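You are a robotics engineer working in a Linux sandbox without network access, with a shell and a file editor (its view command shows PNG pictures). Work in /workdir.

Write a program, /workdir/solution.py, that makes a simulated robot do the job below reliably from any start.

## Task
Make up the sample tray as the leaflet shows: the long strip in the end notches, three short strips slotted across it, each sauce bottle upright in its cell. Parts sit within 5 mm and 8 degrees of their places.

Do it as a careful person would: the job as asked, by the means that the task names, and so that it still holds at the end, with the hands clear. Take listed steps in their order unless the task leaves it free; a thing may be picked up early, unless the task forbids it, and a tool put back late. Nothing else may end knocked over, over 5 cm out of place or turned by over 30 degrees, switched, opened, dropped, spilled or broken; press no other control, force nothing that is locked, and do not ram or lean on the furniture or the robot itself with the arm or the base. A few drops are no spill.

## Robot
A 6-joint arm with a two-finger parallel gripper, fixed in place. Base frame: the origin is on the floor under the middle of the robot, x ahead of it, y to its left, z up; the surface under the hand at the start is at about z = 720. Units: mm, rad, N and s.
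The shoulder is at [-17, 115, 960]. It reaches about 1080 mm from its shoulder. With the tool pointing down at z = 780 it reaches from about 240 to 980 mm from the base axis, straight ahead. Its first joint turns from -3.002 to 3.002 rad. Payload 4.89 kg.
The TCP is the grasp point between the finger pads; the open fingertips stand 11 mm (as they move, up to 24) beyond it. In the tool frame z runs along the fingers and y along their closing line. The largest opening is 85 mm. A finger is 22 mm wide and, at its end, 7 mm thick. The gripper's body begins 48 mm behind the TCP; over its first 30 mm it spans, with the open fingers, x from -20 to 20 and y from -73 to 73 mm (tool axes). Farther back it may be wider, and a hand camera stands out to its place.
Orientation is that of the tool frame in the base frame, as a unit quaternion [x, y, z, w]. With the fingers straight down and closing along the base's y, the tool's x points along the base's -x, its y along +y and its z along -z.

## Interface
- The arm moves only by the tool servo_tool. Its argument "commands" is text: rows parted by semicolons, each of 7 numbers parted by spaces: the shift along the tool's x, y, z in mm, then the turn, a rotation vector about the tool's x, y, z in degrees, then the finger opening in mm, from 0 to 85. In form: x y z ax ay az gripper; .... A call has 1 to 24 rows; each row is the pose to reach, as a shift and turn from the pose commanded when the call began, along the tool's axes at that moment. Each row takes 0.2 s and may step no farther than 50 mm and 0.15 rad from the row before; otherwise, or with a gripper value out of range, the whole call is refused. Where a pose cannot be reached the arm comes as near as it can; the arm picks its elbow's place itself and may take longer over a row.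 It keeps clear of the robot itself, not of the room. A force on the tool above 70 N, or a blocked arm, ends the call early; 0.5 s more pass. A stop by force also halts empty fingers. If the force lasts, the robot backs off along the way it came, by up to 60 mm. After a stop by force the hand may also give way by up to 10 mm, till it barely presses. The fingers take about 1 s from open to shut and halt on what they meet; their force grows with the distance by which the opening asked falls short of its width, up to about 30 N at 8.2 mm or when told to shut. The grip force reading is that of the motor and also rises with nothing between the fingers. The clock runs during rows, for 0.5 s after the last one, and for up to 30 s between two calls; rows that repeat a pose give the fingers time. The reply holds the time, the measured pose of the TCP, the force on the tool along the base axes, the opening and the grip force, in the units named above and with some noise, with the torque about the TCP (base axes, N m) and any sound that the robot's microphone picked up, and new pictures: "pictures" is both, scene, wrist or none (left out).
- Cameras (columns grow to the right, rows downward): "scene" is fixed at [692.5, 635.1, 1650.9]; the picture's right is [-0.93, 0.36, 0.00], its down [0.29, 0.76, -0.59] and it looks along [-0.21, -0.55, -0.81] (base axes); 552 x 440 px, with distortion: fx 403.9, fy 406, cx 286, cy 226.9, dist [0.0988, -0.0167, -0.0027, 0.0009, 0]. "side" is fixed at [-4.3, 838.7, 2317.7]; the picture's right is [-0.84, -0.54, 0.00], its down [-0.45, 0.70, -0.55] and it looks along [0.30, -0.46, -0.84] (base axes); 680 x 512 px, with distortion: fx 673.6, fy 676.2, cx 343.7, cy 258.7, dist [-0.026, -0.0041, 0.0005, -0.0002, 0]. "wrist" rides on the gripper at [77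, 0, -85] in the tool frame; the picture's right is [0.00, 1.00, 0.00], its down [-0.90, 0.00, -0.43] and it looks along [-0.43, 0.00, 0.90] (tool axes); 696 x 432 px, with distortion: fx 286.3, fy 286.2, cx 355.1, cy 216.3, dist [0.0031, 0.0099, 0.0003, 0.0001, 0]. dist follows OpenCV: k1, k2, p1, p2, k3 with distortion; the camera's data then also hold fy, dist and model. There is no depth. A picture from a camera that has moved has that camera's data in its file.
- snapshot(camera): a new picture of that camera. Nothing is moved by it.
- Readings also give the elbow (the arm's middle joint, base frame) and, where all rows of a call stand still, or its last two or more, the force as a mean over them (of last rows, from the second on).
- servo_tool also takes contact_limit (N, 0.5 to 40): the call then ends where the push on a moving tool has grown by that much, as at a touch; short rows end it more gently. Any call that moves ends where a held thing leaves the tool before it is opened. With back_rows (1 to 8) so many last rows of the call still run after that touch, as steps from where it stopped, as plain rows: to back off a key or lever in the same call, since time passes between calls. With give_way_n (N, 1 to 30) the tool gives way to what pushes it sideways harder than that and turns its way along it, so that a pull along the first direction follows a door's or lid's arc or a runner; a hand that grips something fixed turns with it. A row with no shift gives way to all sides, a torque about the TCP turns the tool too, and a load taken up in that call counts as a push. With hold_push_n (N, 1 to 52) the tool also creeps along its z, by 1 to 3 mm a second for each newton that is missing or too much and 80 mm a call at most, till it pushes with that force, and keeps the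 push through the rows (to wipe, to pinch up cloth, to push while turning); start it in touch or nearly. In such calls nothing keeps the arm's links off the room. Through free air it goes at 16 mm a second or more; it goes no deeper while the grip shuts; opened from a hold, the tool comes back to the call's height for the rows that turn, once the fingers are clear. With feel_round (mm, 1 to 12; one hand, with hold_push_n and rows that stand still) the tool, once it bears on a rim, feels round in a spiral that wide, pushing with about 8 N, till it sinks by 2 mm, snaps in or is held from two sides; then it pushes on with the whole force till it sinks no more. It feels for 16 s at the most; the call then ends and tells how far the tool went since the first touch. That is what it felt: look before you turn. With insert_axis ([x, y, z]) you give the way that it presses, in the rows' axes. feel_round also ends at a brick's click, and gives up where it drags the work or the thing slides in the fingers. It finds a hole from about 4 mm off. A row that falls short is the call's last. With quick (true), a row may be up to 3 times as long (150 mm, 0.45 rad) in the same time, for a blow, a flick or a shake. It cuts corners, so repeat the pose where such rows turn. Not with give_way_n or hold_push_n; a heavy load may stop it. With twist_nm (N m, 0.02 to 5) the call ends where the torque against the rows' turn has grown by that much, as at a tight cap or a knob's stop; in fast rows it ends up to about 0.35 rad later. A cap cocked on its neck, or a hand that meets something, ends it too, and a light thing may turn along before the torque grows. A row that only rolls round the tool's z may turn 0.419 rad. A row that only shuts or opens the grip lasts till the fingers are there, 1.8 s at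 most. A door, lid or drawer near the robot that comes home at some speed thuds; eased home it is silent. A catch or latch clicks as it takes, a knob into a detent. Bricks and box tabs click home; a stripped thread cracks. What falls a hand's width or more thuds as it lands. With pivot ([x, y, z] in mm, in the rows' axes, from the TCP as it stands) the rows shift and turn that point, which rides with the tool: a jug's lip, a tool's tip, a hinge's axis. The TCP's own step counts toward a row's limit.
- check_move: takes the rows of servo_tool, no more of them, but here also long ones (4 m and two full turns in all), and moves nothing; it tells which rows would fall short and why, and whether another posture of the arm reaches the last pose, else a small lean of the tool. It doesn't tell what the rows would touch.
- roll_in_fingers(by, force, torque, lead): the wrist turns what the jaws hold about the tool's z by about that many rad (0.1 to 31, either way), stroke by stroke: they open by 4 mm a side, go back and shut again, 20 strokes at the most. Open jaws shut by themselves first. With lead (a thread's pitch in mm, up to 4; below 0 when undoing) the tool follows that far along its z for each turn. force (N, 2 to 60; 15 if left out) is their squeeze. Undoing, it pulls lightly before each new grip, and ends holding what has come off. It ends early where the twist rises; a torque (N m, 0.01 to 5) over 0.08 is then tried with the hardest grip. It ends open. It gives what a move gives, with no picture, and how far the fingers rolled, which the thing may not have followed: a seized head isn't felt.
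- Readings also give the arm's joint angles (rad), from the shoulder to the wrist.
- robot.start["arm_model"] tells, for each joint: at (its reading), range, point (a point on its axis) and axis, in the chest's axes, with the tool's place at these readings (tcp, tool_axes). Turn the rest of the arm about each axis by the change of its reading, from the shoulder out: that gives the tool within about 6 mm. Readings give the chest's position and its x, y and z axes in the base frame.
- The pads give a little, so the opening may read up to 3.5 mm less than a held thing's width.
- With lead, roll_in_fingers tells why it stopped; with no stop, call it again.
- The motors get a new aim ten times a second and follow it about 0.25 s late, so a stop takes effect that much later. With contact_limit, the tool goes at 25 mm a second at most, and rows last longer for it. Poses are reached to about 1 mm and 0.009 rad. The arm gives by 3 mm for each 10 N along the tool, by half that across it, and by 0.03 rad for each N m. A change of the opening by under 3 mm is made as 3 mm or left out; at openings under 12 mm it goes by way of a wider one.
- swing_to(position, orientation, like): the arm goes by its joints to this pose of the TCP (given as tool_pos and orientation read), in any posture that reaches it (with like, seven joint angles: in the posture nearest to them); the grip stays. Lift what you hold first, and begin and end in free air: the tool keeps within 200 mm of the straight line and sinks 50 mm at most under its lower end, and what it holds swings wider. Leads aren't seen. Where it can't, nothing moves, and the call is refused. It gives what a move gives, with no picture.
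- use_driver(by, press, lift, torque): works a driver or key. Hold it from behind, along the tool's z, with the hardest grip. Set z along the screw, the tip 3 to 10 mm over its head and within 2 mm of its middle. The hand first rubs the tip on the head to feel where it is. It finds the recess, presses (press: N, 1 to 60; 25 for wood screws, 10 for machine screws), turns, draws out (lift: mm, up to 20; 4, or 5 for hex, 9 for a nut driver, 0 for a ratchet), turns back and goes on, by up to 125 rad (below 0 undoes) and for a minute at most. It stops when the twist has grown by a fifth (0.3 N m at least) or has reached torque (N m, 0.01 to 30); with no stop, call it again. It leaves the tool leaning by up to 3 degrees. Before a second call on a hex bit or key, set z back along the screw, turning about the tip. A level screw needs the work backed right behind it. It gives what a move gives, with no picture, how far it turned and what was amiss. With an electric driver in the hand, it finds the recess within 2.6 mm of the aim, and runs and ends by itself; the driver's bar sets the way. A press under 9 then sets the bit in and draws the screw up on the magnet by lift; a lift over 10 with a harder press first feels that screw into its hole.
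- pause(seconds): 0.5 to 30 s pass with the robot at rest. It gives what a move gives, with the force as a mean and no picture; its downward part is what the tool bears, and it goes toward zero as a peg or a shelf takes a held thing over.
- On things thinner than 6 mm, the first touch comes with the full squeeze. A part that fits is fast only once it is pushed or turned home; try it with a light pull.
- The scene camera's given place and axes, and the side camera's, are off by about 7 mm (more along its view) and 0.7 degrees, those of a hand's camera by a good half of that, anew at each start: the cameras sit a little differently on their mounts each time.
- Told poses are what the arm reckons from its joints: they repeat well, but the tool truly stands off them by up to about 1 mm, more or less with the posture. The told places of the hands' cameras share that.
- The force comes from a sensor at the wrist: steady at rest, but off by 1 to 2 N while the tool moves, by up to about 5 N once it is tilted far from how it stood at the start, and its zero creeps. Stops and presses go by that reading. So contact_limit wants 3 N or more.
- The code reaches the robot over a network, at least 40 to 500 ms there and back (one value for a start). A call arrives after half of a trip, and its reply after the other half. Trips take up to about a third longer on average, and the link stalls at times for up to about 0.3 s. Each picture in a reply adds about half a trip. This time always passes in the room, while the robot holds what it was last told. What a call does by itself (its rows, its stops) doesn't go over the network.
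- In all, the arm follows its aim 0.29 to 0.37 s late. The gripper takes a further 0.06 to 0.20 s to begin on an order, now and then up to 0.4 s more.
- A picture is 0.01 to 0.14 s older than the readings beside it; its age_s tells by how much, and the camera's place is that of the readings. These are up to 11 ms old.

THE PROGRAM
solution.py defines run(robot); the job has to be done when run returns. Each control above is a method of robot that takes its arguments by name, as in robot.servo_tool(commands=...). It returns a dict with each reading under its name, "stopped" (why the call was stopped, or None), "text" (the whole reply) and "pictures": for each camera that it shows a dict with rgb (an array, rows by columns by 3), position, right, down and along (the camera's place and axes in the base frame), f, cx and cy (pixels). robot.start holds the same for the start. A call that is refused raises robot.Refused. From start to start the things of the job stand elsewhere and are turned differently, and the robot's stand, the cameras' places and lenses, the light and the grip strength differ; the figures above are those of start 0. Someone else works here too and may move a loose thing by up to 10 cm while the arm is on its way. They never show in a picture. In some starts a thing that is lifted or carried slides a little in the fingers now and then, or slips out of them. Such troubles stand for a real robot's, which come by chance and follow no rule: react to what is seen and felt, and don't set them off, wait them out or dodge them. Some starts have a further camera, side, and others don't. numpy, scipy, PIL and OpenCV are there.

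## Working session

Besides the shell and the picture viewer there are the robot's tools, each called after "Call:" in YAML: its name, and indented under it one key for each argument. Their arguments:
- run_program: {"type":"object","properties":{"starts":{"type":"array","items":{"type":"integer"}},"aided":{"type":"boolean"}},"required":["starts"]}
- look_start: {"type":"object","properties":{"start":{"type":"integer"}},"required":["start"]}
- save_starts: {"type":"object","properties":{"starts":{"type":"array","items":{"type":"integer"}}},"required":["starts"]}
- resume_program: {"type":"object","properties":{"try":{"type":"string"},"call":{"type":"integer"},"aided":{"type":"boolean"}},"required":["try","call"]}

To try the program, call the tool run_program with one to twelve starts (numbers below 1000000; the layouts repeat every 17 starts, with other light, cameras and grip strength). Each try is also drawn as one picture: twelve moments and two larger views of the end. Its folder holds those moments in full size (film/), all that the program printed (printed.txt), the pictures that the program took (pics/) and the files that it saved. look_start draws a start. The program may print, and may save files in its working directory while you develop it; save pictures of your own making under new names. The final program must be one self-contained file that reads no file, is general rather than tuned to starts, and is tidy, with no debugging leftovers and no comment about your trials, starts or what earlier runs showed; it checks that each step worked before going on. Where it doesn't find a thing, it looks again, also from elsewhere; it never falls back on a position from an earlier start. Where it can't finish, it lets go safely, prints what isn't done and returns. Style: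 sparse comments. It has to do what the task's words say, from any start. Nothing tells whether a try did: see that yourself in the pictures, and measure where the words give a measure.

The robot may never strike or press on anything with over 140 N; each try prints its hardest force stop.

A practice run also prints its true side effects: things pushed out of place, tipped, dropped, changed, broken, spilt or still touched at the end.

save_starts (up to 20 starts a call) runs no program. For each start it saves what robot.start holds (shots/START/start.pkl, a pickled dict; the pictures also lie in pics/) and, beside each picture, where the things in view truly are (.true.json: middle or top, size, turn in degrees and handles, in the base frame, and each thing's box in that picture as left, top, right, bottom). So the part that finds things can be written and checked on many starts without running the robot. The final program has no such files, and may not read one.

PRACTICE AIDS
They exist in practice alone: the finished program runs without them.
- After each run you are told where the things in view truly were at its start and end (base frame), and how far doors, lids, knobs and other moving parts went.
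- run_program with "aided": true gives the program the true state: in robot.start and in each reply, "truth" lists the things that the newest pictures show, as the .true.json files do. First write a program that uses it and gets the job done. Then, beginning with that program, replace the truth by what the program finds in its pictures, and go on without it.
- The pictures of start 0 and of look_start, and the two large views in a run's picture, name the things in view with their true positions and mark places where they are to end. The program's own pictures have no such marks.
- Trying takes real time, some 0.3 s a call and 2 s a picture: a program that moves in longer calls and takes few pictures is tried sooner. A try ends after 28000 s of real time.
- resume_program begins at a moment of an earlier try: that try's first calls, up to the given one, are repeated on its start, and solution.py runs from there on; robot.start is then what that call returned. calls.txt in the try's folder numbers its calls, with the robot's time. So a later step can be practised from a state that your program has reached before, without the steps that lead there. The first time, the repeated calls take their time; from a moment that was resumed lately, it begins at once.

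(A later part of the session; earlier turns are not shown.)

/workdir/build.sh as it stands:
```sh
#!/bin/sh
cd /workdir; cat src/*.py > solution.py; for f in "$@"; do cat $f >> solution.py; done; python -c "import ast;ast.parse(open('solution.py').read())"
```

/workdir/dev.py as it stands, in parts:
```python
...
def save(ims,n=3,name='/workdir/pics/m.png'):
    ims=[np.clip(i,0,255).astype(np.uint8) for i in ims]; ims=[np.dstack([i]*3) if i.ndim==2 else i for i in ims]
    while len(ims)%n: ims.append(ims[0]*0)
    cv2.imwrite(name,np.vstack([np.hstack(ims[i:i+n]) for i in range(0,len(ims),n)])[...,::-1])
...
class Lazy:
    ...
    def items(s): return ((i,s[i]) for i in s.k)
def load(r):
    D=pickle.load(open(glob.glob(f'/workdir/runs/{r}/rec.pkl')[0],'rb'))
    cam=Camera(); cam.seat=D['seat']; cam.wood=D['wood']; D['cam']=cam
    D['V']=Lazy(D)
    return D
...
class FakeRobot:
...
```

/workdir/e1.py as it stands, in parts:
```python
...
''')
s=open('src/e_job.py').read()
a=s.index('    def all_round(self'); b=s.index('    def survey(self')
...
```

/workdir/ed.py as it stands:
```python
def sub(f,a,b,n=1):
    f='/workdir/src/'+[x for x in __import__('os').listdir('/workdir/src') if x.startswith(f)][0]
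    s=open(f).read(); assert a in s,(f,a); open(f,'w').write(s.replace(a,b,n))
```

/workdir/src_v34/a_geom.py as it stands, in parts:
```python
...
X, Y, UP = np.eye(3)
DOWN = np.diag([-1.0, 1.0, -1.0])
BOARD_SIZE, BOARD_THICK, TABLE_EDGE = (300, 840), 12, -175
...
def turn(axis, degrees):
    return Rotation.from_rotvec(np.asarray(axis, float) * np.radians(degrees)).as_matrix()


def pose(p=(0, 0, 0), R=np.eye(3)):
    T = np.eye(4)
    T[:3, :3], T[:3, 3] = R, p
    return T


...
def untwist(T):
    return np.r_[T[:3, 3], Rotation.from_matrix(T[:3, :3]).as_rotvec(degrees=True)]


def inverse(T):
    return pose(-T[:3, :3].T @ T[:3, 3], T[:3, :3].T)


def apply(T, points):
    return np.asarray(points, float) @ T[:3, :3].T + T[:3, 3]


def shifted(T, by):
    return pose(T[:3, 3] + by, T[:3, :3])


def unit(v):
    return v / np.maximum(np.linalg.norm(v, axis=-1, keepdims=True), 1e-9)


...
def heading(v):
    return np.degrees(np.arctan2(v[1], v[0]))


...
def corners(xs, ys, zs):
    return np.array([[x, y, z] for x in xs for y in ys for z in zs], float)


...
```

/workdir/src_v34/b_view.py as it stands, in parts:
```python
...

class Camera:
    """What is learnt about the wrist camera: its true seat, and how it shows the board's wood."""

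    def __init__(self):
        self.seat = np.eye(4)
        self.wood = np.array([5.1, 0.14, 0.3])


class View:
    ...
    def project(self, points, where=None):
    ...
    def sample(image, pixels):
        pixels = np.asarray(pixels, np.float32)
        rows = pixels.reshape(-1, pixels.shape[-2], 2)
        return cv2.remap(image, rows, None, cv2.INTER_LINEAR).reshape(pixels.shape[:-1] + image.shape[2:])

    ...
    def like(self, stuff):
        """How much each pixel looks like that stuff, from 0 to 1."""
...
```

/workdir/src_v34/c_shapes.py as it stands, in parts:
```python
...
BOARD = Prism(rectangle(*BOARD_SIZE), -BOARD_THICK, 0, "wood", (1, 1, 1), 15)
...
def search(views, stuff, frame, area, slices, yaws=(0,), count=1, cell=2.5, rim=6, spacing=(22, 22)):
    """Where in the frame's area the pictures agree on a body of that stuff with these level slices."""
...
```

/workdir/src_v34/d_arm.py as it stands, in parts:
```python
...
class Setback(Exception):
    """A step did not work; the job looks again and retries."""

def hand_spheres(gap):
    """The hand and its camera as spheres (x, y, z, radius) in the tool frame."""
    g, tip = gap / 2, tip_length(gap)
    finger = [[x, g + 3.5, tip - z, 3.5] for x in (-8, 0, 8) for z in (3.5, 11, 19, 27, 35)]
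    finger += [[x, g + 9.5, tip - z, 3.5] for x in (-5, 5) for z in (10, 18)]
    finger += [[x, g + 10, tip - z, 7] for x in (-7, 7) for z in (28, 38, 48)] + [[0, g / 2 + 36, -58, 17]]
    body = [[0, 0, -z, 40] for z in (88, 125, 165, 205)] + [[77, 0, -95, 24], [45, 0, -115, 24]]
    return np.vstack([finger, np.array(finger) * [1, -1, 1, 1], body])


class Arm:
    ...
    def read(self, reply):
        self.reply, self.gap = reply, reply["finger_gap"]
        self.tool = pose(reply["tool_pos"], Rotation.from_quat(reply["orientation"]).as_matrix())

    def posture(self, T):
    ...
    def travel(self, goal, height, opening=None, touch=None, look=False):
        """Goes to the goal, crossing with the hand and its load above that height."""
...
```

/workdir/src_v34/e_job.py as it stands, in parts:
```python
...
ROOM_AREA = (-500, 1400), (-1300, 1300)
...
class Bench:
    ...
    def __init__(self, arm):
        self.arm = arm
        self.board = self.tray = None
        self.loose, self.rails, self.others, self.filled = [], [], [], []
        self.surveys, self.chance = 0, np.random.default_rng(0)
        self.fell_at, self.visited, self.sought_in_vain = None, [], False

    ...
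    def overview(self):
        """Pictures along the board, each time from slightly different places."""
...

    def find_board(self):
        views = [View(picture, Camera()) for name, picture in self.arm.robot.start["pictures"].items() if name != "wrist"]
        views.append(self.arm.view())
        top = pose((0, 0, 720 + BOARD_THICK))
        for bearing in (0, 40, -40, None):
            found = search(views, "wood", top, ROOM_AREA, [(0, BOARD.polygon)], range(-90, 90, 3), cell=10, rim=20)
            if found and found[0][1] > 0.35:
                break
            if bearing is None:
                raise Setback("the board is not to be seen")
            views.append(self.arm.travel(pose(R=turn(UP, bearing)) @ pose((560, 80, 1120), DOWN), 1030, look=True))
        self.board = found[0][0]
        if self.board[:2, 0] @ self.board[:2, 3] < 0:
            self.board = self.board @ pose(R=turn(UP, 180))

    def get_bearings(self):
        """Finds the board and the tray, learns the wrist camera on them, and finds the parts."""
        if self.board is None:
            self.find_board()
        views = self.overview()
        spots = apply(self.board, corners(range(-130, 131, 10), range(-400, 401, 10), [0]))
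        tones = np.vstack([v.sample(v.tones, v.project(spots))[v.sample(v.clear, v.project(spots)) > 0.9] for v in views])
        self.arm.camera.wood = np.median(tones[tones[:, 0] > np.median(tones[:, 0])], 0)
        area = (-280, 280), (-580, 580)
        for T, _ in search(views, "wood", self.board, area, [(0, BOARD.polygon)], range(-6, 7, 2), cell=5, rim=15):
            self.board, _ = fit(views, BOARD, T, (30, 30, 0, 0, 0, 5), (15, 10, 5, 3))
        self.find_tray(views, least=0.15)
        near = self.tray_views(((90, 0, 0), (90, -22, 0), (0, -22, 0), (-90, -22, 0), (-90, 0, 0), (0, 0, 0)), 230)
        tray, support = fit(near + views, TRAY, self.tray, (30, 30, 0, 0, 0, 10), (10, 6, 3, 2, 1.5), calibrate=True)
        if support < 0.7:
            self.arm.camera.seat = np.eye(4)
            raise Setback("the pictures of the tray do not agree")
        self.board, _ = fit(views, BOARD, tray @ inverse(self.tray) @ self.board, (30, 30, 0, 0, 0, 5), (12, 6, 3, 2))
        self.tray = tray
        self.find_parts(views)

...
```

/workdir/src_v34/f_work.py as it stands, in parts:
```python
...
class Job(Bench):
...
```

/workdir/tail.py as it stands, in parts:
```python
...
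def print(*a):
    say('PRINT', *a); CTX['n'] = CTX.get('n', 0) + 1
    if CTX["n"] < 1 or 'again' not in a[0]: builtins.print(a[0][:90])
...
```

Call:
run_program:
  starts: [413,435,454,473,491]

```text
start 413: the program ran to its end; ended at 526 s after 231 calls; force stops 0; side effects: none; picture: runs/035_start413/film.png
truly, at the start (base frame, mm): long divider strip middle [765.0, 417.0, 763.0], turned 0.0 degrees; short divider strip middle [735.0, 467.0, 763.0], turned 0.0 degrees; short divider strip middle [735.0, 517.0, 763.0], turned 0.0 degrees; short divider strip middle [735.0, 567.0, 763.0], turned 0.0 degrees; red sauce bottle middle [682.0, 181.0, 794.0], turned 34.0 degrees; yellow sauce bottle middle [633.0, -98.0, 794.0], turned 66.0 degrees; green sauce bottle middle [709.0, -260.0, 782.0], turned -2.0 degrees; white sauce bottle middle [635.0, 268.0, 794.0], turned 106.0 degrees; red sauce bottle middle [790.0, -224.0, 794.0], turned -143.0 degrees; yellow sauce bottle middle [746.0, 17.0, 794.0], turned 9.0 degrees; green sauce bottle middle [755.0, -88.0, 794.0], turned -90.0 degrees; white sauce bottle middle [648.0, 106.0, 794.0], turned -16.0 degrees; rubber ball middle [860.0, -168.0, 754.0], turned -90.0 degrees; white sample tray middle [800.0, 182.0, 753.0], turned -90.0 degrees; bottle work board middle [775.0, 182.0, 733.0], turned -90.0 degrees
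truly, at the end (base frame, mm): long divider strip middle [801.0, 182.0, 765.0], turned 90.0 degrees; short divider strip middle [801.0, 135.0, 765.0], turned 0.0 degrees; short divider strip middle [801.0, 182.0, 765.0], turned 0.0 degrees; short divider strip middle [801.0, 228.0, 765.0], turned 0.0 degrees; red sauce bottle middle [824.0, 252.0, 798.0], turned 34.0 degrees; yellow sauce bottle middle [777.0, 158.0, 798.0], turned 67.0 degrees; green sauce bottle middle [777.0, 205.0, 798.0], turned -2.0 degrees; white sauce bottle middle [777.0, 251.0, 798.0], turned 105.0 degrees; red sauce bottle middle [775.0, 111.0, 798.0], turned -142.0 degrees; yellow sauce bottle middle [824.0, 204.0, 798.0], turned 10.0 degrees; green sauce bottle middle [824.0, 158.0, 798.0], turned -91.0 degrees; white sauce bottle middle [825.0, 111.0, 798.0], turned -15.0 degrees; white sample tray middle [801.0, 182.0, 753.0], turned -90.0 degrees; bottle work board middle [775.0, 182.0, 733.0], turned -90.0 degrees; sample tray leaflet middle [1117.0, 168.0, 853.0], turned -94.0 degrees; rubber ball middle [860.0, -168.0, 754.0], turned -90.0 degrees
truly, parts that move: lid left corner tab turns from 85 (shut) to 0 (open) degrees: -0 at the start, -0 to -0 on the way, -0 at the end; lid left corner tab turns from 85 (shut) to 0 (open) degrees: -0 at the start, -0 to -0 on the way, -0 at the end
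The tray is made up.

start 435: the program ran to its end; ended at 338 s after 92 calls; force stops 0; side effects: none; picture: runs/035_start435/film.png
truly, at the start (base frame, mm): long divider strip middle [715.0, 367.0, 763.0], turned 0.0 degrees; short divider strip middle [685.0, 417.0, 763.0], turned 0.0 degrees; short divider strip middle [685.0, 467.0, 763.0], turned 0.0 degrees; short divider strip middle [685.0, 517.0, 763.0], turned 0.0 degrees; red sauce bottle middle [790.0, -58.0, 794.0], turned -90.0 degrees; yellow sauce bottle middle [698.0, -66.0, 794.0], turned -171.0 degrees; green sauce bottle middle [611.0, -283.0, 794.0], turned -52.0 degrees; white sauce bottle middle [715.0, -1.0, 794.0], turned 0.0 degrees; red sauce bottle middle [714.0, -202.0, 794.0], turned -32.0 degrees; yellow sauce bottle middle [790.0, -138.0, 794.0], turned -90.0 degrees; green sauce bottle middle [705.0, -138.0, 794.0], turned -90.0 degrees; white sauce bottle middle [641.0, 62.0, 794.0], turned -11.0 degrees; rubber ball middle [810.0, -218.0, 754.0], turned -90.0 degrees; white sample tray middle [750.0, 132.0, 753.0], turned -90.0 degrees; bottle work board middle [725.0, 132.0, 733.0], turned -90.0 degrees
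truly, at the end (base frame, mm): long divider strip middle [715.0, 367.0, 763.0], turned 0.0 degrees; short divider strip middle [685.0, 417.0, 763.0], turned 0.0 degrees; short divider strip middle [685.0, 467.0, 763.0], turned 0.0 degrees; short divider strip middle [685.0, 517.0, 763.0], turned 0.0 degrees; red sauce bottle middle [790.0, -58.0, 794.0], turned -90.0 degrees; yellow sauce bottle middle [698.0, -66.0, 794.0], turned -171.0 degrees; green sauce bottle middle [611.0, -283.0, 794.0], turned -52.0 degrees; white sauce bottle middle [715.0, -1.0, 794.0], turned 0.0 degrees; red sauce bottle middle [714.0, -202.0, 794.0], turned -32.0 degrees; yellow sauce bottle middle [790.0, -138.0, 794.0], turned -90.0 degrees; green sauce bottle middle [705.0, -138.0, 794.0], turned -90.0 degrees; white sauce bottle middle [641.0, 62.0, 794.0], turned -11.0 degrees
Trying again: the board is not to be seen
Trying again: the board is not to be seen
Trying again: the board is not to be seen
Trying again: the board is not to be seen
Trying again: the board is not to be seen
Trying again: the board is not to be seen
Trying again: the board is not to be seen
Trying again: the board is not to be seen
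Trying again: the board is not to be seen
Trying again: the board is not to be seen
Trying again: the board is not to be seen
Trying again: the board is not to be seen
Trying again: the board is not to be seen
Trying again: the board is not to be seen
Trying again: the board is not to be seen
Trying again: the board is not to be seen
Trying again: the board is not to be seen
Trying again: the board is not to be seen
Trying again: the board is not to be seen
Trying again: the board is not to be seen
Trying again: the board is not to be seen
Trying again: the board is not to be seen
Trying again: the board is not to be seen
Trying again: the board is not to be seen
Trying again: the board is not to be seen
Trying again: the board is not to be seen
Trying again: the board is not to be seen
Trying again: the board is not to be seen
Trying again: the board is not to be seen
Trying again: the board is not to be seen
Not in the tray: long strip, short strip, short strip, short strip, red bottle, yellow bottle, green bottle, white bottle, white bottle, green bottle, yellow bottle, red bottle

start 454: the program ran to its end; ended at 637 s after 351 calls; force stops 0; side effects: none; picture: runs/035_start454/film.png
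truly, at the start (base frame, mm): long divider strip middle [105.0, 765.0, 763.0], turned 45.0 degrees; short divider strip middle [48.0, 779.0, 763.0], turned 45.0 degrees; short divider strip middle [13.0, 815.0, 763.0], turned 45.0 degrees; short divider strip middle [-22.0, 850.0, 763.0], turned 45.0 degrees; red sauce bottle middle [472.0, 513.0, 794.0], turned -18.0 degrees; yellow sauce bottle middle [354.0, 321.0, 794.0], turned 96.0 degrees; green sauce bottle middle [514.0, 217.0, 782.0], turned -129.0 degrees; white sauce bottle middle [270.0, 458.0, 794.0], turned -112.0 degrees; red sauce bottle middle [648.0, 264.0, 740.0], turned -134.0 degrees; yellow sauce bottle middle [515.0, 461.0, 794.0], turned -45.0 degrees; green sauce bottle middle [455.0, 401.0, 794.0], turned -45.0 degrees; white sauce bottle middle [356.0, 472.0, 794.0], turned -69.0 degrees; rubber ball middle [586.0, 418.0, 754.0], turned -45.0 degrees
truly, at the end (base frame, mm): long divider strip middle [292.0, 625.0, 765.0], turned 135.0 degrees; short divider strip middle [326.0, 592.0, 765.0], turned 46.0 degrees; short divider strip middle [292.0, 624.0, 765.0], turned -135.0 degrees; short divider strip middle [260.0, 658.0, 765.0], turned 45.0 degrees; red sauce bottle middle [259.0, 690.0, 798.0], turned -18.0 degrees; yellow sauce bottle middle [293.0, 591.0, 798.0], turned 96.0 degrees; green sauce bottle middle [259.0, 625.0, 798.0], turned -127.0 degrees; white sauce bottle middle [226.0, 657.0, 798.0], turned -119.0 degrees; red sauce bottle middle [326.0, 557.0, 798.0], turned 28.0 degrees; yellow sauce bottle middle [292.0, 657.0, 798.0], turned -45.0 degrees; green sauce bottle middle [325.0, 624.0, 798.0], turned -58.0 degrees; white sauce bottle middle [358.0,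 591.0, 798.0], turned -68.0 degrees; white sample tray middle [293.0, 625.0, 753.0], turned -45.0 degrees; bottle work board middle [278.0, 606.0, 733.0], turned -45.0 degrees; sample tray leaflet middle [552.0, 836.0, 853.0], turned -47.0 degrees; rubber ball middle [586.0, 419.0, 754.0], turned -45.0 degrees
truly, parts that move: lid left corner tab turns from 85 (shut) to 0 (open) degrees: -0 at the start, -0 to -0 on the way, -0 at the end; lid left corner tab turns from 85 (shut) to 0 (open) degrees: -0 at the start, -0 to -0 on the way, -0 at the end; lid left corner tab turns from 85 (shut) to 0 (open) degrees: -0 at the start, -0 to -0 on the way, -0 at the end
Trying again: the short strip does not go in
Trying again: stopped in row 6: the held thing left the tool; the commanded pose is now the measured one
The tray is made up.

start 473: the program ran to its end; ended at 639 s after 312 calls; force stops 0; side effects: none; picture: runs/035_start473/film.png
truly, at the start (base frame, mm): long divider strip middle [665.0, 417.0, 763.0], turned 0.0 degrees; short divider strip middle [635.0, 467.0, 763.0], turned 0.0 degrees; short divider strip middle [635.0, 517.0, 763.0], turned 0.0 degrees; short divider strip middle [635.0, 567.0, 763.0], turned 0.0 degrees; red sauce bottle middle [592.0, 25.0, 794.0], turned 151.0 degrees; yellow sauce bottle middle [594.0, -84.0, 794.0], turned 83.0 degrees; green sauce bottle middle [653.0, -316.0, 740.0], turned 177.0 degrees; white sauce bottle middle [747.0, 45.0, 794.0], turned 135.0 degrees; red sauce bottle middle [609.0, -321.0, 740.0], turned -164.0 degrees; yellow sauce bottle middle [602.0, -160.0, 794.0], turned -40.0 degrees; green sauce bottle middle [655.0, -88.0, 794.0], turned -90.0 degrees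; white sauce bottle middle [578.0, 112.0, 794.0], turned 169.0 degrees
truly, at the end (base frame, mm): long divider strip middle [701.0, 183.0, 765.0], turned 90.0 degrees; short divider strip middle [701.0, 136.0, 765.0], turned 0.0 degrees; short divider strip middle [701.0, 183.0, 765.0], turned 0.0 degrees; short divider strip middle [701.0, 230.0, 765.0], turned -1.0 degrees; red sauce bottle middle [725.0, 253.0, 798.0], turned 151.0 degrees; yellow sauce bottle middle [725.0, 206.0, 798.0], turned 82.0 degrees; green sauce bottle middle [678.0, 206.0, 798.0], turned -82.0 degrees; white sauce bottle middle [678.0, 253.0, 798.0], turned 135.0 degrees; red sauce bottle middle [677.0, 113.0, 798.0], turned -164.0 degrees; yellow sauce bottle middle [677.0, 159.0, 798.0], turned -43.0 degrees; green sauce bottle middle [724.0, 159.0, 798.0], turned -90.0 degrees; white sauce bottle middle [724.0, 112.0, 798.0], turned 166.0 degrees; white sample tray middle [701.0, 183.0, 753.0], turned -90.0 degrees; bottle work board middle [675.0, 182.0, 733.0], turned -90.0 degrees; sample tray leaflet middle [989.0, 168.0, 853.0], turned -81.0 degrees; rubber ball middle [760.0, -168.0, 754.0], turned -90.0 degrees
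truly, parts that move: lid left corner tab turns from 85 (shut) to 0 (open) degrees: -0 at the start, -0 to -0 on the way, -0 at the end; lid left corner tab turns from 85 (shut) to 0 (open) degrees: -0 at the start, -0 to -0 on the way, -0 at the end; lid left corner tab turns from 85 (shut) to 0 (open) degrees: -0.1 at the start, -0.1 to -0.1 on the way, -0.1 at the end
Trying again: the fingers missed the green bottle
The tray is made up.

start 491: the program ran to its end; ended at 1024 s after 406 calls; force stops 0; side effects: none; picture: runs/035_start491/film.png
truly, at the start (base frame, mm): long divider strip middle [765.0, -175.0, 763.0], turned -45.0 degrees; short divider strip middle [779.0, -119.0, 763.0], turned -45.0 degrees; short divider strip middle [815.0, -83.0, 763.0], turned -45.0 degrees; short divider strip middle [850.0, -48.0, 763.0], turned -45.0 degrees; red sauce bottle middle [515.0, -260.0, 794.0], turned 46.0 degrees; yellow sauce bottle middle [341.0, -465.0, 794.0], turned -135.0 degrees; green sauce bottle middle [258.0, -525.0, 794.0], turned -29.0 degrees; white sauce bottle middle [456.0, -347.0, 794.0], turned 27.0 degrees; red sauce bottle middle [230.0, -674.0, 740.0], turned 137.0 degrees; yellow sauce bottle middle [544.0, -489.0, 794.0], turned 123.0 degrees; green sauce bottle middle [453.0, -485.0, 794.0], turned -47.0 degrees; white sauce bottle middle [583.0, -214.0, 794.0], turned 101.0 degrees; rubber ball middle [419.0, -656.0, 754.0], turned -135.0 degrees
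truly, at the end (base frame, mm): long divider strip middle [624.0, -366.0, 765.0], turned 45.0 degrees; short divider strip middle [591.0, -400.0, 765.0], turned -45.0 degrees; short divider strip middle [624.0, -366.0, 765.0], turned -45.0 degrees; short divider strip middle [657.0, -333.0, 765.0], turned 134.0 degrees; red sauce bottle middle [690.0, -333.0, 798.0], turned 57.0 degrees; yellow sauce bottle middle [591.0, -367.0, 798.0], turned -135.0 degrees; green sauce bottle middle [624.0, -334.0, 798.0], turned -30.0 degrees; white sauce bottle middle [590.0, -432.0, 798.0], turned 28.0 degrees; red sauce bottle middle [557.0, -399.0, 798.0], turned 28.0 degrees; yellow sauce bottle middle [657.0, -367.0, 798.0], turned 120.0 degrees; green sauce bottle middle [623.0, -400.0, 798.0], turned -47.0 degrees; white sauce bottle middle [658.0, -301.0, 798.0], turned 91.0 degrees; white sample tray middle [624.0, -366.0, 753.0], turned -135.0 degrees; bottle work board middle [606.0, -349.0, 733.0], turned -135.0 degrees; sample tray leaflet middle [818.0, -648.0, 853.0], turned -115.0 degrees; rubber ball middle [419.0, -656.0, 754.0], turned -135.0 degrees
truly, parts that move: lid left corner tab turns from 85 (shut) to 0 (open) degrees: -0 at the start, -0 to -0 on the way, -0 at the end; lid left corner tab turns from 85 (shut) to 0 (open) degrees: -0 at the start, -0 to -0 on the way, -0 at the end; lid left corner tab turns from 85 (shut) to 0 (open) degrees: -0.1 at the start, -0.1 to -0.1 on the way, -0.1 at the end; lid left corner tab turns from 85 (shut) to 0 (open) degrees: -0 at the start, -0 to -0 on the way, -0 at the end
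Trying again: stopped in row 4: the held thing left the tool; the commanded pose is now the measured one
Trying again: stopped in row 7: the held thing left the tool; the commanded pose is now the measured one
Trying again: no short strip is to be seen
Trying again: the fingers missed the short strip
Trying again: stopped in row 10: the held thing left the tool; the commanded pose is now the measured one
The tray is made up.
```

```bash
cd /workdir && ls runs/035_start435/pics | head -7 | tr '\n' ' '; cat > t44.py <<'EOF'
from dev import *
import json
def pic(f):
    p=json.load(open(f[:-4]+'.json')); p['rgb']=cv2.imread(f)[...,::-1]; return p
if __name__=='__main__':
    fs=sorted(glob.glob('runs/035_start435/pics/*.png')); fs=[f for f in fs if 'wrist' not in f]+[f for f in fs if 'wrist' in f][:4]
    V=[View(pic(f),Camera()) for f in fs][:4]; print(fs[:4])
    save([cv2.resize(v.rgb,(260,180)) for v in V]+[cv2.resize(v.like('wood')*255,(260,180)) for v in V],4)
    for v in V:
        px=v.project(pose((725,132,732))[None,:3,3]+corners(range(-120,121,20),range(-400,401,20),[0])); ok=v.sample(v.clear,px)>.9
        print(ok.mean(),np.median(v.sample(v.tones,px)[ok],0) if ok.any() else '')
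EOF
python t44.py
```

```text
000_scene.json 000_scene.png 000_side.json 000_side.png 000_wrist.json 000_wrist.png 002_wrist.json ['runs/035_start435/pics/000_scene.png', 'runs/035_start435/pics/000_side.png', 'runs/035_start435/pics/000_wrist.png', 'runs/035_start435/pics/002_wrist.png']
1.0 [5.04 0.13 0.3 ]
1.0 [ 4.97 -0.01  0.19]
0.797373358348968 [5.11 0.15 0.28]
1.0 [5.04 0.15 0.28]
```

View /workdir/pics/m.png

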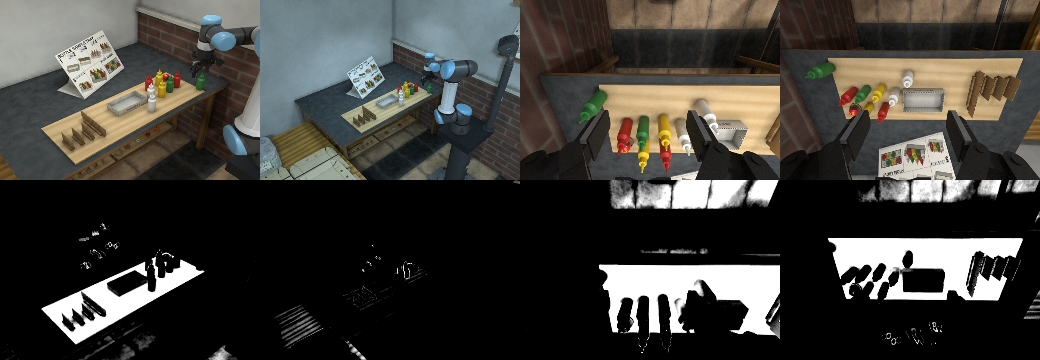

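Call:
save_starts:
  starts: [600,601,602,603,604,605,606,607,608,609,610,611,612,613,614,615,616,617,618,619]

```text
shots/600: start.pkl, pics/000_scene.true.json, pics/000_wrist.true.json, pics/000_side.true.json
shots/601: start.pkl, pics/000_scene.true.json, pics/000_wrist.true.json, pics/000_side.true.json
shots/602: start.pkl, pics/000_scene.true.json, pics/000_wrist.true.json, pics/000_side.true.json
shots/603: start.pkl, pics/000_scene.true.json, pics/000_wrist.true.json, pics/000_side.true.json
shots/604: start.pkl, pics/000_scene.true.json, pics/000_wrist.true.json, pics/000_side.true.json
shots/605: start.pkl, pics/000_scene.true.json, pics/000_wrist.true.json, pics/000_side.true.json
shots/606: start.pkl, pics/000_scene.true.json, pics/000_wrist.true.json, pics/000_side.true.json
shots/607: start.pkl, pics/000_scene.true.json, pics/000_wrist.true.json, pics/000_side.true.json
shots/608: start.pkl, pics/000_scene.true.json, pics/000_wrist.true.json, pics/000_side.true.json
shots/609: start.pkl, pics/000_scene.true.json, pics/000_wrist.true.json, pics/000_side.true.json
shots/610: start.pkl, pics/000_scene.true.json, pics/000_wrist.true.json, pics/000_side.true.json
shots/611: start.pkl, pics/000_scene.true.json, pics/000_wrist.true.json, pics/000_side.true.json
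shots/612: start.pkl, pics/000_scene.true.json, pics/000_wrist.true.json, pics/000_side.true.json
shots/613: start.pkl, pics/000_scene.true.json, pics/000_wrist.true.json, pics/000_side.true.json
shots/614: start.pkl, pics/000_scene.true.json, pics/000_wrist.true.json, pics/000_side.true.json
shots/615: start.pkl, pics/000_scene.true.json, pics/000_wrist.true.json, pics/000_side.true.json
shots/616: start.pkl, pics/000_scene.true.json, pics/000_wrist.true.json, pics/000_side.true.json
shots/617: start.pkl, pics/000_scene.true.json, pics/000_wrist.true.json, pics/000_side.true.json
shots/618: start.pkl, pics/000_scene.true.json, pics/000_wrist.true.json, pics/000_side.true.json
shots/619: start.pkl, pics/000_scene.true.json, pics/000_wrist.true.json, pics/000_side.true.json
```

```bash
cd /workdir && cat > t45.py <<'EOF'
from t44 import *
import os
def boards():
    if os.path.exists('boards.pkl'): return pickle.load(open('boards.pkl','rb'))
    B={}
    for r in sorted(glob.glob('runs/0[123]*'))[::-1]+sorted(glob.glob('runs/00*')):
        L=int(r.split('start')[1])%17
        if L not in B and os.path.exists(r+'/rec.pkl'):
            D=pickle.load(open(r+'/rec.pkl','rb'))
            if isinstance(D,dict) and D.get('board') is not None: B[L]=D['board']
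    pickle.dump(B,open('boards.pkl','wb')); return B
def starts():
    S={int(r.split('start')[1]):r+'/pics' for r in glob.glob('runs/*') if os.path.exists(r+'/pics/000_scene.png')}
    S.update({int(r.split('/')[1]):r+'/pics' for r in glob.glob('shots/*')}); return S
if __name__=='__main__':
    B=boards(); T={}; S=starts(); print(len(B),len(S))
    for n,d in S.items():
        if n%17 not in B: continue
        for f in glob.glob(d+'/000_*.png'):
            if f.count('_')>2 and 'runs' not in f: continue
            try: v=View(pic(f),Camera())
            except Exception: continue
            px=v.project(apply(B[n%17],corners(range(-120,121,10),range(-400,401,10),[0]))); t=v.sample(v.tones,px)[v.sample(v.clear,px)>.9]
            if len(t)>400: T.setdefault(f.split('000_')[1],[]).append(np.median(t[t[:,0]>np.percentile(t[:,0],60)],0))
    for k,t in T.items():
        t=np.array(t); t=np.c_[t,t[:,1]+t[:,2],t[:,1]-t[:,2]]; print(k,len(t)); print(np.percentile(t,[0,5,50,95,100],axis=0).T.round(2).tolist())
EOF
timeout 500 python t45.py
```

```text
17 87
scene.png 87
[[4.75, 4.92, 5.12, 5.29, 5.43], [0.05, 0.09, 0.14, 0.19, 0.21], [0.21, 0.24, 0.29, 0.34, 0.36], [0.27, 0.33, 0.42, 0.52, 0.53], [-0.21, -0.2, -0.15, -0.11, -0.09]]
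wrist.png 87
[[4.87, 4.98, 5.14, 5.36, 5.45], [0.01, 0.06, 0.13, 0.18, 0.19], [0.18, 0.21, 0.28, 0.33, 0.37], [0.2, 0.28, 0.41, 0.51, 0.55], [-0.24, -0.21, -0.15, -0.11, -0.07]]
side.png 87
[[4.79, 4.92, 5.13, 5.31, 5.47], [-0.02, 0.05, 0.14, 0.2, 0.21], [0.08, 0.22, 0.28, 0.35, 0.38], [0.13, 0.27, 0.42, 0.52, 0.58], [-0.24, -0.2, -0.15, -0.1, -0.02]]
```

```bash
cd /workdir && cat > /tmp/p2.py <<'EOF'
from ed import sub
s=open('src/e_job.py').read()
a=s.index('    def find_board(self):'); b=s.index('        views = self.overview()\n        spots')
s=s[:a]+'''    def find_board(self):
        """Looks for the board in the start pictures; where these don't do, with the hand's camera from several places."""
        def best(views):
            top, slices = pose((0, 0, 720 + BOARD_THICK)), [(0, BOARD.polygon)]
            return (search(views, "wood", top, ROOM_AREA, slices, range(-90, 90, 3), cell=10, rim=20) or [(None, 0)])[0]

        def tuned(reply):
            """The reply's pictures, each under the colour cast that brings out a board best."""
            for name, picture in reply["pictures"].items():
                hand = (arm.tool, arm.gap) if name == "wrist" else ()
                yield max((View(picture, Camera(wood), *hand) for wood in WOODS), key=lambda view: best([view])[1])

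        arm, views = self.arm, []
        board, score = best(list(tuned(arm.reply))) if arm.reply is arm.robot.start else (None, 0)
        if score < 0.35:
            for bearing in np.array([-40, 0, 40]) + self.chance.uniform(-12, 12):
                arm.travel(pose(R=turn(UP, bearing)) @ pose((560, 80, 1120), DOWN), 1030, look=True)
                views += tuned(arm.reply)
            board, score = best(views)
        if score < 0.2:
            raise Setback("the board is not to be seen")
        self.board = board @ pose(R=turn(UP, 180 * (board[:2, 0] @ board[:2, 3] < 0)))

    def get_bearings(self):
        """Finds the board and the tray, learns the wrist camera on them, and finds the parts."""
        self.find_board()
'''+s[b:]
s=s.replace('''arm, views = self.arm, []
        board, score = best(list(tuned(arm.reply))) if arm.reply is arm.robot.start else (None, 0)''','''arm, views = self.arm, []
        board, score = best(list(tuned(arm.robot.start))) if self.surveys == 0 and not self.sought_in_vain else (None, 0)''')
s=s.replace('''        if score < 0.2:
            raise Setback("the board is not to be seen")''','''        self.sought_in_vain = score < 0.2
        if self.sought_in_vain:
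            raise Setback("the board is not to be seen")''')
open('src/e_job.py','w').write(s)
sub('b','''class Camera:''','''# The tones of the board's wood, as cameras with ever bluer casts show them.
WOODS = np.linspace((5.1, 0.16, 0.32), (4.9, 0.0, 0.14), 3)


class Camera:''')
sub('b','''    def __init__(self):
        self.seat = np.eye(4)
        self.wood = np.array([5.1, 0.14, 0.3])''','''    def __init__(self, wood=WOODS[0]):
        self.seat, self.wood = np.eye(4), wood''')
EOF
python /tmp/p2.py 2>&1 || PYTHONPATH=. python /tmp/p2.py
cat > t46.py <<'EOF'
from t45 import *
import time
from multiprocessing import Pool
cv2.setNumThreads(1)
B=boards(); S=starts(); base=pickle.load(open('shots/600/start.pkl','rb'))
def cast(p,rng):
    w,g,l=rng.uniform(-.16,.1),rng.uniform(-.04,.04),rng.uniform(-.2,.1)
    return dict(p,rgb=np.clip(p['rgb']*np.exp(l+np.array([w/2,g,-w/2])),0,255))
def one(a):
    n,mode=a; d=S[n]; rng=np.random.default_rng(n)
    P={k:pic(f'{d}/000_{k}.png') for k in ('scene','wrist','side') if os.path.exists(f'{d}/000_{k}.json')}
    if mode: P={k:cast(p,rng) for k,p in P.items() if k!='side' or mode==1}
    w=P['wrist']; r,dn,al=(np.array(w[k]) for k in ('right','down','along')); z=unit(.9*al-.43*dn); y=unit(r-z*(r@z)); R=np.c_[np.cross(y,z),y,z]
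    class Rb: start=dict(base,pictures=P,tool_pos=np.array(w['position'])-R@[77,0,-85],orientation=Rotation.from_matrix(R).as_quat())
    j=Job(Rb); sc=[]
    import dev; s0=dev.__dict__.setdefault('s0',dev.search)
    def s1(*a,**k): o=s0(*a,**k); sc.append(o[0][1] if o else 0); return o
    dev.search=s1
    def no(*a,**k): raise Setback()
    j.arm.travel=no; t=time.time()
    try: j.find_board()
    except Setback: return n,mode,sc[-1],-1,-1,time.time()-t
    E=inverse(B[n%17])@j.board
    return n,mode,sc[-1],np.linalg.norm(E[:2,3]),abs(heading(E[:3,0])),time.time()-t
with Pool(min(os.cpu_count(),8)) as p: R=np.array(p.map(one,[(n,m) for n in S for m in (0,1,2)]),float)
for m in (0,1,2):
    r=R[R[:,1]==m]; print(m,'score',np.percentile(r[:,2],[0,5,50]),'err',np.percentile(r[:,3],[50,95,100]),'yaw',r[:,4].max(),'t',r[:,5].mean(),'low',r[r[:,3]<0][:,[0,2]].tolist(), r[r[:,0]==435][:,2:5])
EOF
timeout 570 python t46.py
```

```text
0 score [0.5  0.58 0.68] err [   9.19 1276.07 1304.86] yaw 95.97656314122679 t 1.460123149827979 low [] [[ 0.5  16.1   2.97]]
1 score [0.51 0.56 0.66] err [   9.17  808.76 1300.85] yaw 179.9394281009042 t 1.4570134151941059 low [] [[0.51 6.29 0.03]]
2 score [0.49 0.59 0.69] err [  12.87 1215.97 1338.66] yaw 95.97656314122679 t 1.009253671799583 low [] [[0.75 6.29 0.03]]
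```

```bash
cd /workdir && cat >> t46.py <<'EOF'
bad=R[R[:,3]>40]; print(len(bad),[(int(b[0]),int(b[0]%17),int(b[1]),round(b[2],2)) for b in bad][:24])
if len(bad):
    ims=[]
    for n in sorted({int(b[0]) for b in bad if b[1]==0},key=lambda n:n%17)[::3][:2]:
        for k in ('scene','side','wrist'):
            p=pic(f'{S[n]}/000_{k}.png'); ims.append(cv2.resize(p['rgb'],(220,160)))
        for k in ('scene','side','wrist'):
            p=pic(f'{S[n]}/000_{k}.png'); ims.append(cv2.resize(np.dstack([View(p,Camera(w)).like('wood')*255 for w in WOODS]),(220,160)))
    if ims: save(ims,6)
EOF
timeout 570 python t46.py | tail -1
```

```text
19 [(25, 8, 0, np.float64(0.76)), (25, 8, 1, np.float64(0.73)), (360, 3, 0, np.float64(0.64)), (16, 16, 2, np.float64(0.73)), (33, 16, 0, np.float64(0.7)), (20, 3, 1, np.float64(0.7)), (43, 9, 0, np.float64(0.78)), (43, 9, 1, np.float64(0.76)), (43, 9, 2, np.float64(0.77)), (2, 2, 0, np.float64(0.8)), (2, 2, 1, np.float64(0.79)), (2, 2, 2, np.float64(0.79)), (47, 13, 2, np.float64(0.65)), (324, 1, 0, np.float64(0.64)), (32, 15, 1, np.float64(0.57)), (613, 1, 1, np.float64(0.74)), (613, 1, 2, np.float64(0.74)), (612, 0, 0, np.float64(0.71)), (0, 0, 2, np.float64(0.83))]
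```

View /workdir/pics/m.png

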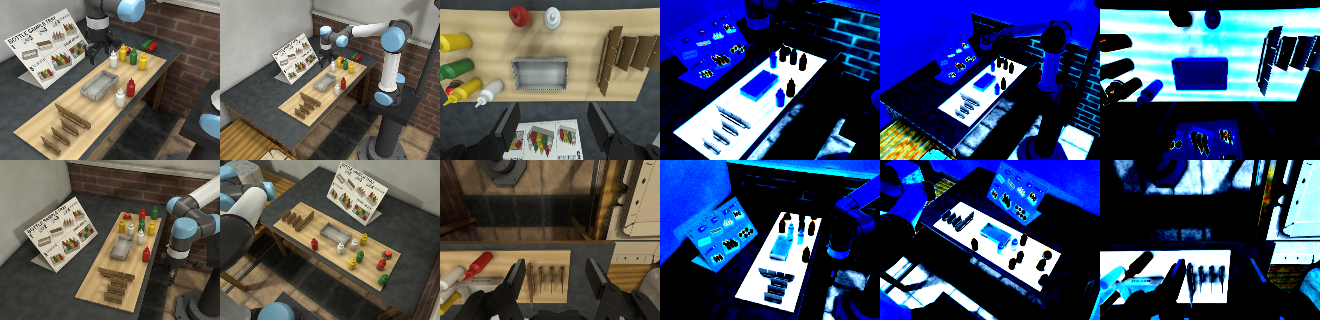

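```bash
cd /workdir && python - <<'EOF'
from ed import sub
sub('e','''            return (search(views, "wood", top, ROOM_AREA, slices, range(-90, 90, 3), cell=10, rim=20) or [(None, 0)])[0]
''','''            found = search(views, "wood", top, ROOM_AREA, slices, range(-90, 90, 3), 6, cell=10, rim=20, spacing=(200, 400))
            return next(((T, score) for T, score in found if 350 < np.hypot(*T[:2, 3]) < 950), (None, 0))
''')
sub('e','''each under the colour cast that brings out a board best.''','''each under the least colour cast that brings out a board.''')
sub('e','''                yield max((View(picture, Camera(wood), *hand) for wood in WOODS), key=lambda view: best([view])[1])''',
'''                casts = [View(picture, Camera(wood), *hand) for wood in WOODS]
                yield next((view for view in casts if best([view])[1] > 0.35), casts[0])''')
EOF
sed -i '/^if len(bad):/,$d' t46.py; sed -i 's/sc.append(o\[0\]\[1\] if o else 0)/sc.append(next((s for T,s in o if 350<np.hypot(*T[:2,3])<950),0))/' t46.py; timeout 570 python t46.py
```

```text
0 score [0.36 0.39 0.51] err [  6.15  18.72 751.23] yaw 179.9394281009042 t 0.7142868973742956 low [] [[ 0.37 16.1   0.03]]
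1 score [0.29 0.38 0.48] err [  8.73  17.33 751.23] yaw 179.9394281009042 t 0.8143936217516318 low [[40.0, 0.33956828713417053], [24.0, 0.2860620319843292], [605.0, 0.31907588243484497]] [[ 0.37 16.1   0.03]]
2 score [0.38 0.41 0.52] err [ 9.69 22.46 28.45] yaw 0.14089403357929997 t 0.6160748662619755 low [] [[0.53 6.29 0.03]]
3 [(20, 3, 0, np.float64(0.59)), (20, 3, 1, np.float64(0.7)), (602, 7, 0, np.float64(0.59))]
```

```bash
cd /workdir && python - <<'EOF'
from ed import sub
sub('e','''            for name, picture in reply["pictures"].items():
                hand = (arm.tool, arm.gap) if name == "wrist" else ()
                casts = [View(picture, Camera(wood), *hand) for wood in WOODS]
                yield next((view for view in casts if best([view])[1] > 0.35), casts[0])''',
'''            for name, hand in (("scene", ()), ("wrist", (arm.tool, arm.gap))):
                if name in reply["pictures"]:
                    casts = [View(reply["pictures"][name], Camera(wood), *hand) for wood in WOODS]
                    yield next((view for view in casts if best([view])[1] > 0.45), casts[0])''')
EOF
sed -i 's/rng=np.random.default_rng(n)/rng=np.random.default_rng(n*7+mode)/' t46.py; timeout 570 python t46.py | cut -c1-330
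cat > t47.py <<'EOF'
from t45 import *
# the look-round path, on the wrist pictures of the failed try, under casts
fs=sorted(glob.glob('runs/035_start435/pics/*_wrist.png'))[1:4]; base=pickle.load(open('shots/600/start.pkl','rb')); B=boards()[10]
for w in (-.3,-.2,-.1,0,.12):
    class Rb: start=base
    j=Job(Rb); j.surveys=1; it=iter(fs)
    def tr(*a,**k):
        p=pic(next(it)); p['rgb']=np.clip(p['rgb']*np.exp([w/2,0,-w/2]),0,255); j.arm.reply={'pictures':{'wrist':p}}
        r,dn,al=(np.array(p[k]) for k in ('right','down','along')); z=unit(.9*al-.43*dn); y=unit(r-z*(r@z)); R=np.c_[np.cross(y,z),y,z]; j.arm.tool=pose(np.array(p['position'])-R@[77,0,-85],R)
    j.arm.travel=tr
    try: j.find_board(); print(w,untwist(inverse(B)@j.board).round(),end='; ')
    except Setback as e: print(w,e)
EOF
python t47.py
```

```text
0 score [0.46 0.5  0.55] err [ 9.87 25.83 32.89] yaw 3.023764762426956 t 0.610814845424959 low [] [[0.56 6.29 0.03]]
1 score [0.35 0.45 0.55] err [ 9.69 21.82 28.04] yaw 3.023764762426956 t 0.6654367693539324 low [[600.0, 0.3450862467288971]] [[0.61 6.29 0.03]]
2 score [0.16 0.4  0.54] err [ 9.55 22.79 32.89] yaw 3.023764762426956 t 0.6664402101231718 low [[7.0, 0.2704194188117981], [378.0, 0.16068218648433685], [39.0, 0.33271852135658264], [603.0, 0.3034329116344452]] [[0.59 6.29 0.03]]
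0 []
-0.3 the board is not to be seen
-0.2 [-474.  718.   -0.   -0.    0.    3.]; -0.1 [ -4. -12.   0.  -0.   0.  -0.]; 0 [ -4. -12.   0.  -0.   0.  -0.]; 0.12 [ -4. -12.   0.  -0.   0.  -0.]; 
```

```bash
cd /workdir && cat > /tmp/p3.py <<'EOF'
s=open('src/e_job.py').read()
a=s.index('    def find_board(self):'); b=s.index('    def get_bearings')
s=s[:a]+'''    def find_board(self):
        """Looks for the board in the start pictures; where that does not do, with the hand's camera from several places."""
        def best(views):
            top, slices = pose((0, 0, 720 + BOARD_THICK)), [(0, BOARD.polygon)]
            found = search(views, "wood", top, ROOM_AREA, slices, range(-90, 90, 3), 6, cell=10, rim=20, spacing=(200, 400))
            return next(((T, score) for T, score in found if 350 < np.hypot(*T[:2, 3]) < 950), (None, 0))

        def tuned(name, replies):
            """That camera's pictures, under the least colour cast that brings out a board."""
            casts = [[View(reply["pictures"][name], Camera(wood), tool_pose(reply), reply["finger_gap"]) if name == "wrist"
                      else View(reply["pictures"][name], Camera(wood)) for reply in replies] for wood in WOODS]
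            return max(casts, key=lambda views: min(best(views)[1], 0.45))

        arm, start = self.arm, self.arm.robot.start
        views = tuned("scene", [start])
        board, score = best(views + tuned("wrist", [start]))
        if score < 0.35 or self.surveys > 1:
            replies = []
            for bearing in np.array([-40, 0, 40]) + self.chance.uniform(-12, 12):
                arm.travel(pose(R=turn(UP, bearing)) @ pose((560, 80, 1120), DOWN), 1030, look=True)
                replies.append(arm.reply)
            board, score = best(views + tuned("wrist", replies))
        if score < 0.2:
            raise Setback("the board is not to be seen")
        self.board = board @ pose(R=turn(UP, 180 * (board[:2, 0] @ board[:2, 3] < 0)))

'''+s[b:]
open('src/e_job.py','w').write(s)
from ed import sub
sub('d','''        self.reply, self.gap = reply, reply["finger_gap"]
        self.tool = pose(reply["tool_pos"], Rotation.from_quat(reply["orientation"]).as_matrix())
''','''        self.reply, self.gap, self.tool = reply, reply["finger_gap"], tool_pose(reply)
''')
sub('d','''def hand_spheres(gap):''','''def tool_pose(reply):
    return pose(reply["tool_pos"], Rotation.from_quat(reply["orientation"]).as_matrix())


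def hand_spheres(gap):''')
EOF
PYTHONPATH=. python /tmp/p3.py; timeout 570 python t46.py | cut -c1-250
cat > t47.py <<'EOF'
from t45 import *
fs=sorted(glob.glob('runs/035_start435/pics/*_wrist.png'))[:4]; base=pickle.load(open('shots/600/start.pkl','rb')); B=boards()[10]
def rep(f,w):
    p=pic(f); p['rgb']=np.clip(p['rgb']*np.exp([w/2,0,-w/2]),0,255)
    r,dn,al=(np.array(p[k]) for k in ('right','down','along')); z=unit(.9*al-.43*dn); y=unit(r-z*(r@z)); R=np.c_[np.cross(y,z),y,z]
    return dict(base,pictures={'wrist':p,'scene':pic('runs/035_start435/pics/000_scene.png')},tool_pos=np.array(p['position'])-R@[77,0,-85],orientation=Rotation.from_matrix(R).as_quat())
for w in (-.4,-.3,-.2,-.1,0,.12):
    class Rb: start=rep(fs[0],w)
    j=Job(Rb); j.surveys=2; it=iter(fs[1:]); j.arm.travel=lambda *a,**k: j.arm.read(rep(next(it),w))
    try: j.find_board(); print(w,untwist(inverse(B)@j.board).round()[[0,1,5]],end='; ')
    except Setback as e: print(w,e)
EOF
python t47.py
```

```text
0 score [0.46 0.51 0.57] err [ 9.87 25.83 32.89] yaw 3.023764762426956 t 1.0530027658089824 low [] [[0.59 6.29 0.03]]
1 score [0.45 0.47 0.56] err [ 9.86 20.92 28.04] yaw 3.023764762426956 t 1.0454271278162113 low [] [[0.61 6.29 0.03]]
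2 score [0.39 0.49 0.56] err [ 9.69 22.79 32.89] yaw 3.1408940335793005 t 1.0456034013594704 low [] [[0.61 6.29 0.03]]
0 []
-0.4 [-4.  8. -0.]; -0.3 [-4.  8. -0.]; -0.2 [-4.  8. -0.]; -0.1 [-4. -2. -0.]; 0 [-4. -2. -0.]; 0.12 [-4. -2. -0.]; 
```

```bash
cd /workdir && cat > t48.py <<'EOF'
from dev import *
import os
from multiprocessing import Pool
cv2.setNumThreads(1)
def one(a):
    r,warm,light=a; D=load(r); R=D['rec']; w0=D['wood']; dw=warm-w0[1]-w0[2]; gain=np.exp(light-w0[0]+np.array([dw/2,0,-dw/2]))
    j=Job(FakeRobot(D)); ks=iter(D['V'].k[1:12])
    def look(*a,**k):
        i=next(ks,None)
        if i is None: raise Setback()
        v=D['V'][i]; v.rgb=np.clip(v.rgb*gain,0,255).astype(np.float32); v.camera=j.arm.camera; return v
    j.look=look; j.find_board=lambda: setattr(j,'board',shifted(D['board'],[15,-20,0]))
    try: j.get_bearings()
    except Setback as e: return (r[-2:],warm,light,str(e))
    tr=[t for x in R[:12] for t in x[2].get('truth') or []]
    e=[min(np.linalg.norm((p.middle-t['centre'])[:2]) for t in tr if p.name.split()[0] in t['name']) for p in j.loose]
    te=min(np.linalg.norm((j.tray[:3,3]-t['centre'])[:2]) for t in tr if 'white sample' in t['name'])
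    return None if len(e)==12 and max(e)<9 and te<2.5 else (r[-2:],warm,light,len(e),int(max(e)),round(float(te),1))
runs='033_start57 033_start58 033_start63 033_start66 032_start45 032_start47 031_start1 031_start3 029_start16 029_start10 026_start2 026_start5'.split()
with Pool(min(os.cpu_count(),8)) as p: o=p.map(one,[(r,w,l) for r in runs for w in (0.1,0.62) for l in (4.72,5.45)])
print(len(o),[x for x in o if x])
EOF
timeout 575 python t48.py; ./build.sh
```

```text
48 [('16', 0.1, 4.72, 11, 1, 1.3), ('16', 0.62, 4.72, 11, 1, 0.8), ('10', 0.62, 5.45, 'the pictures of the tray do not agree')]
```

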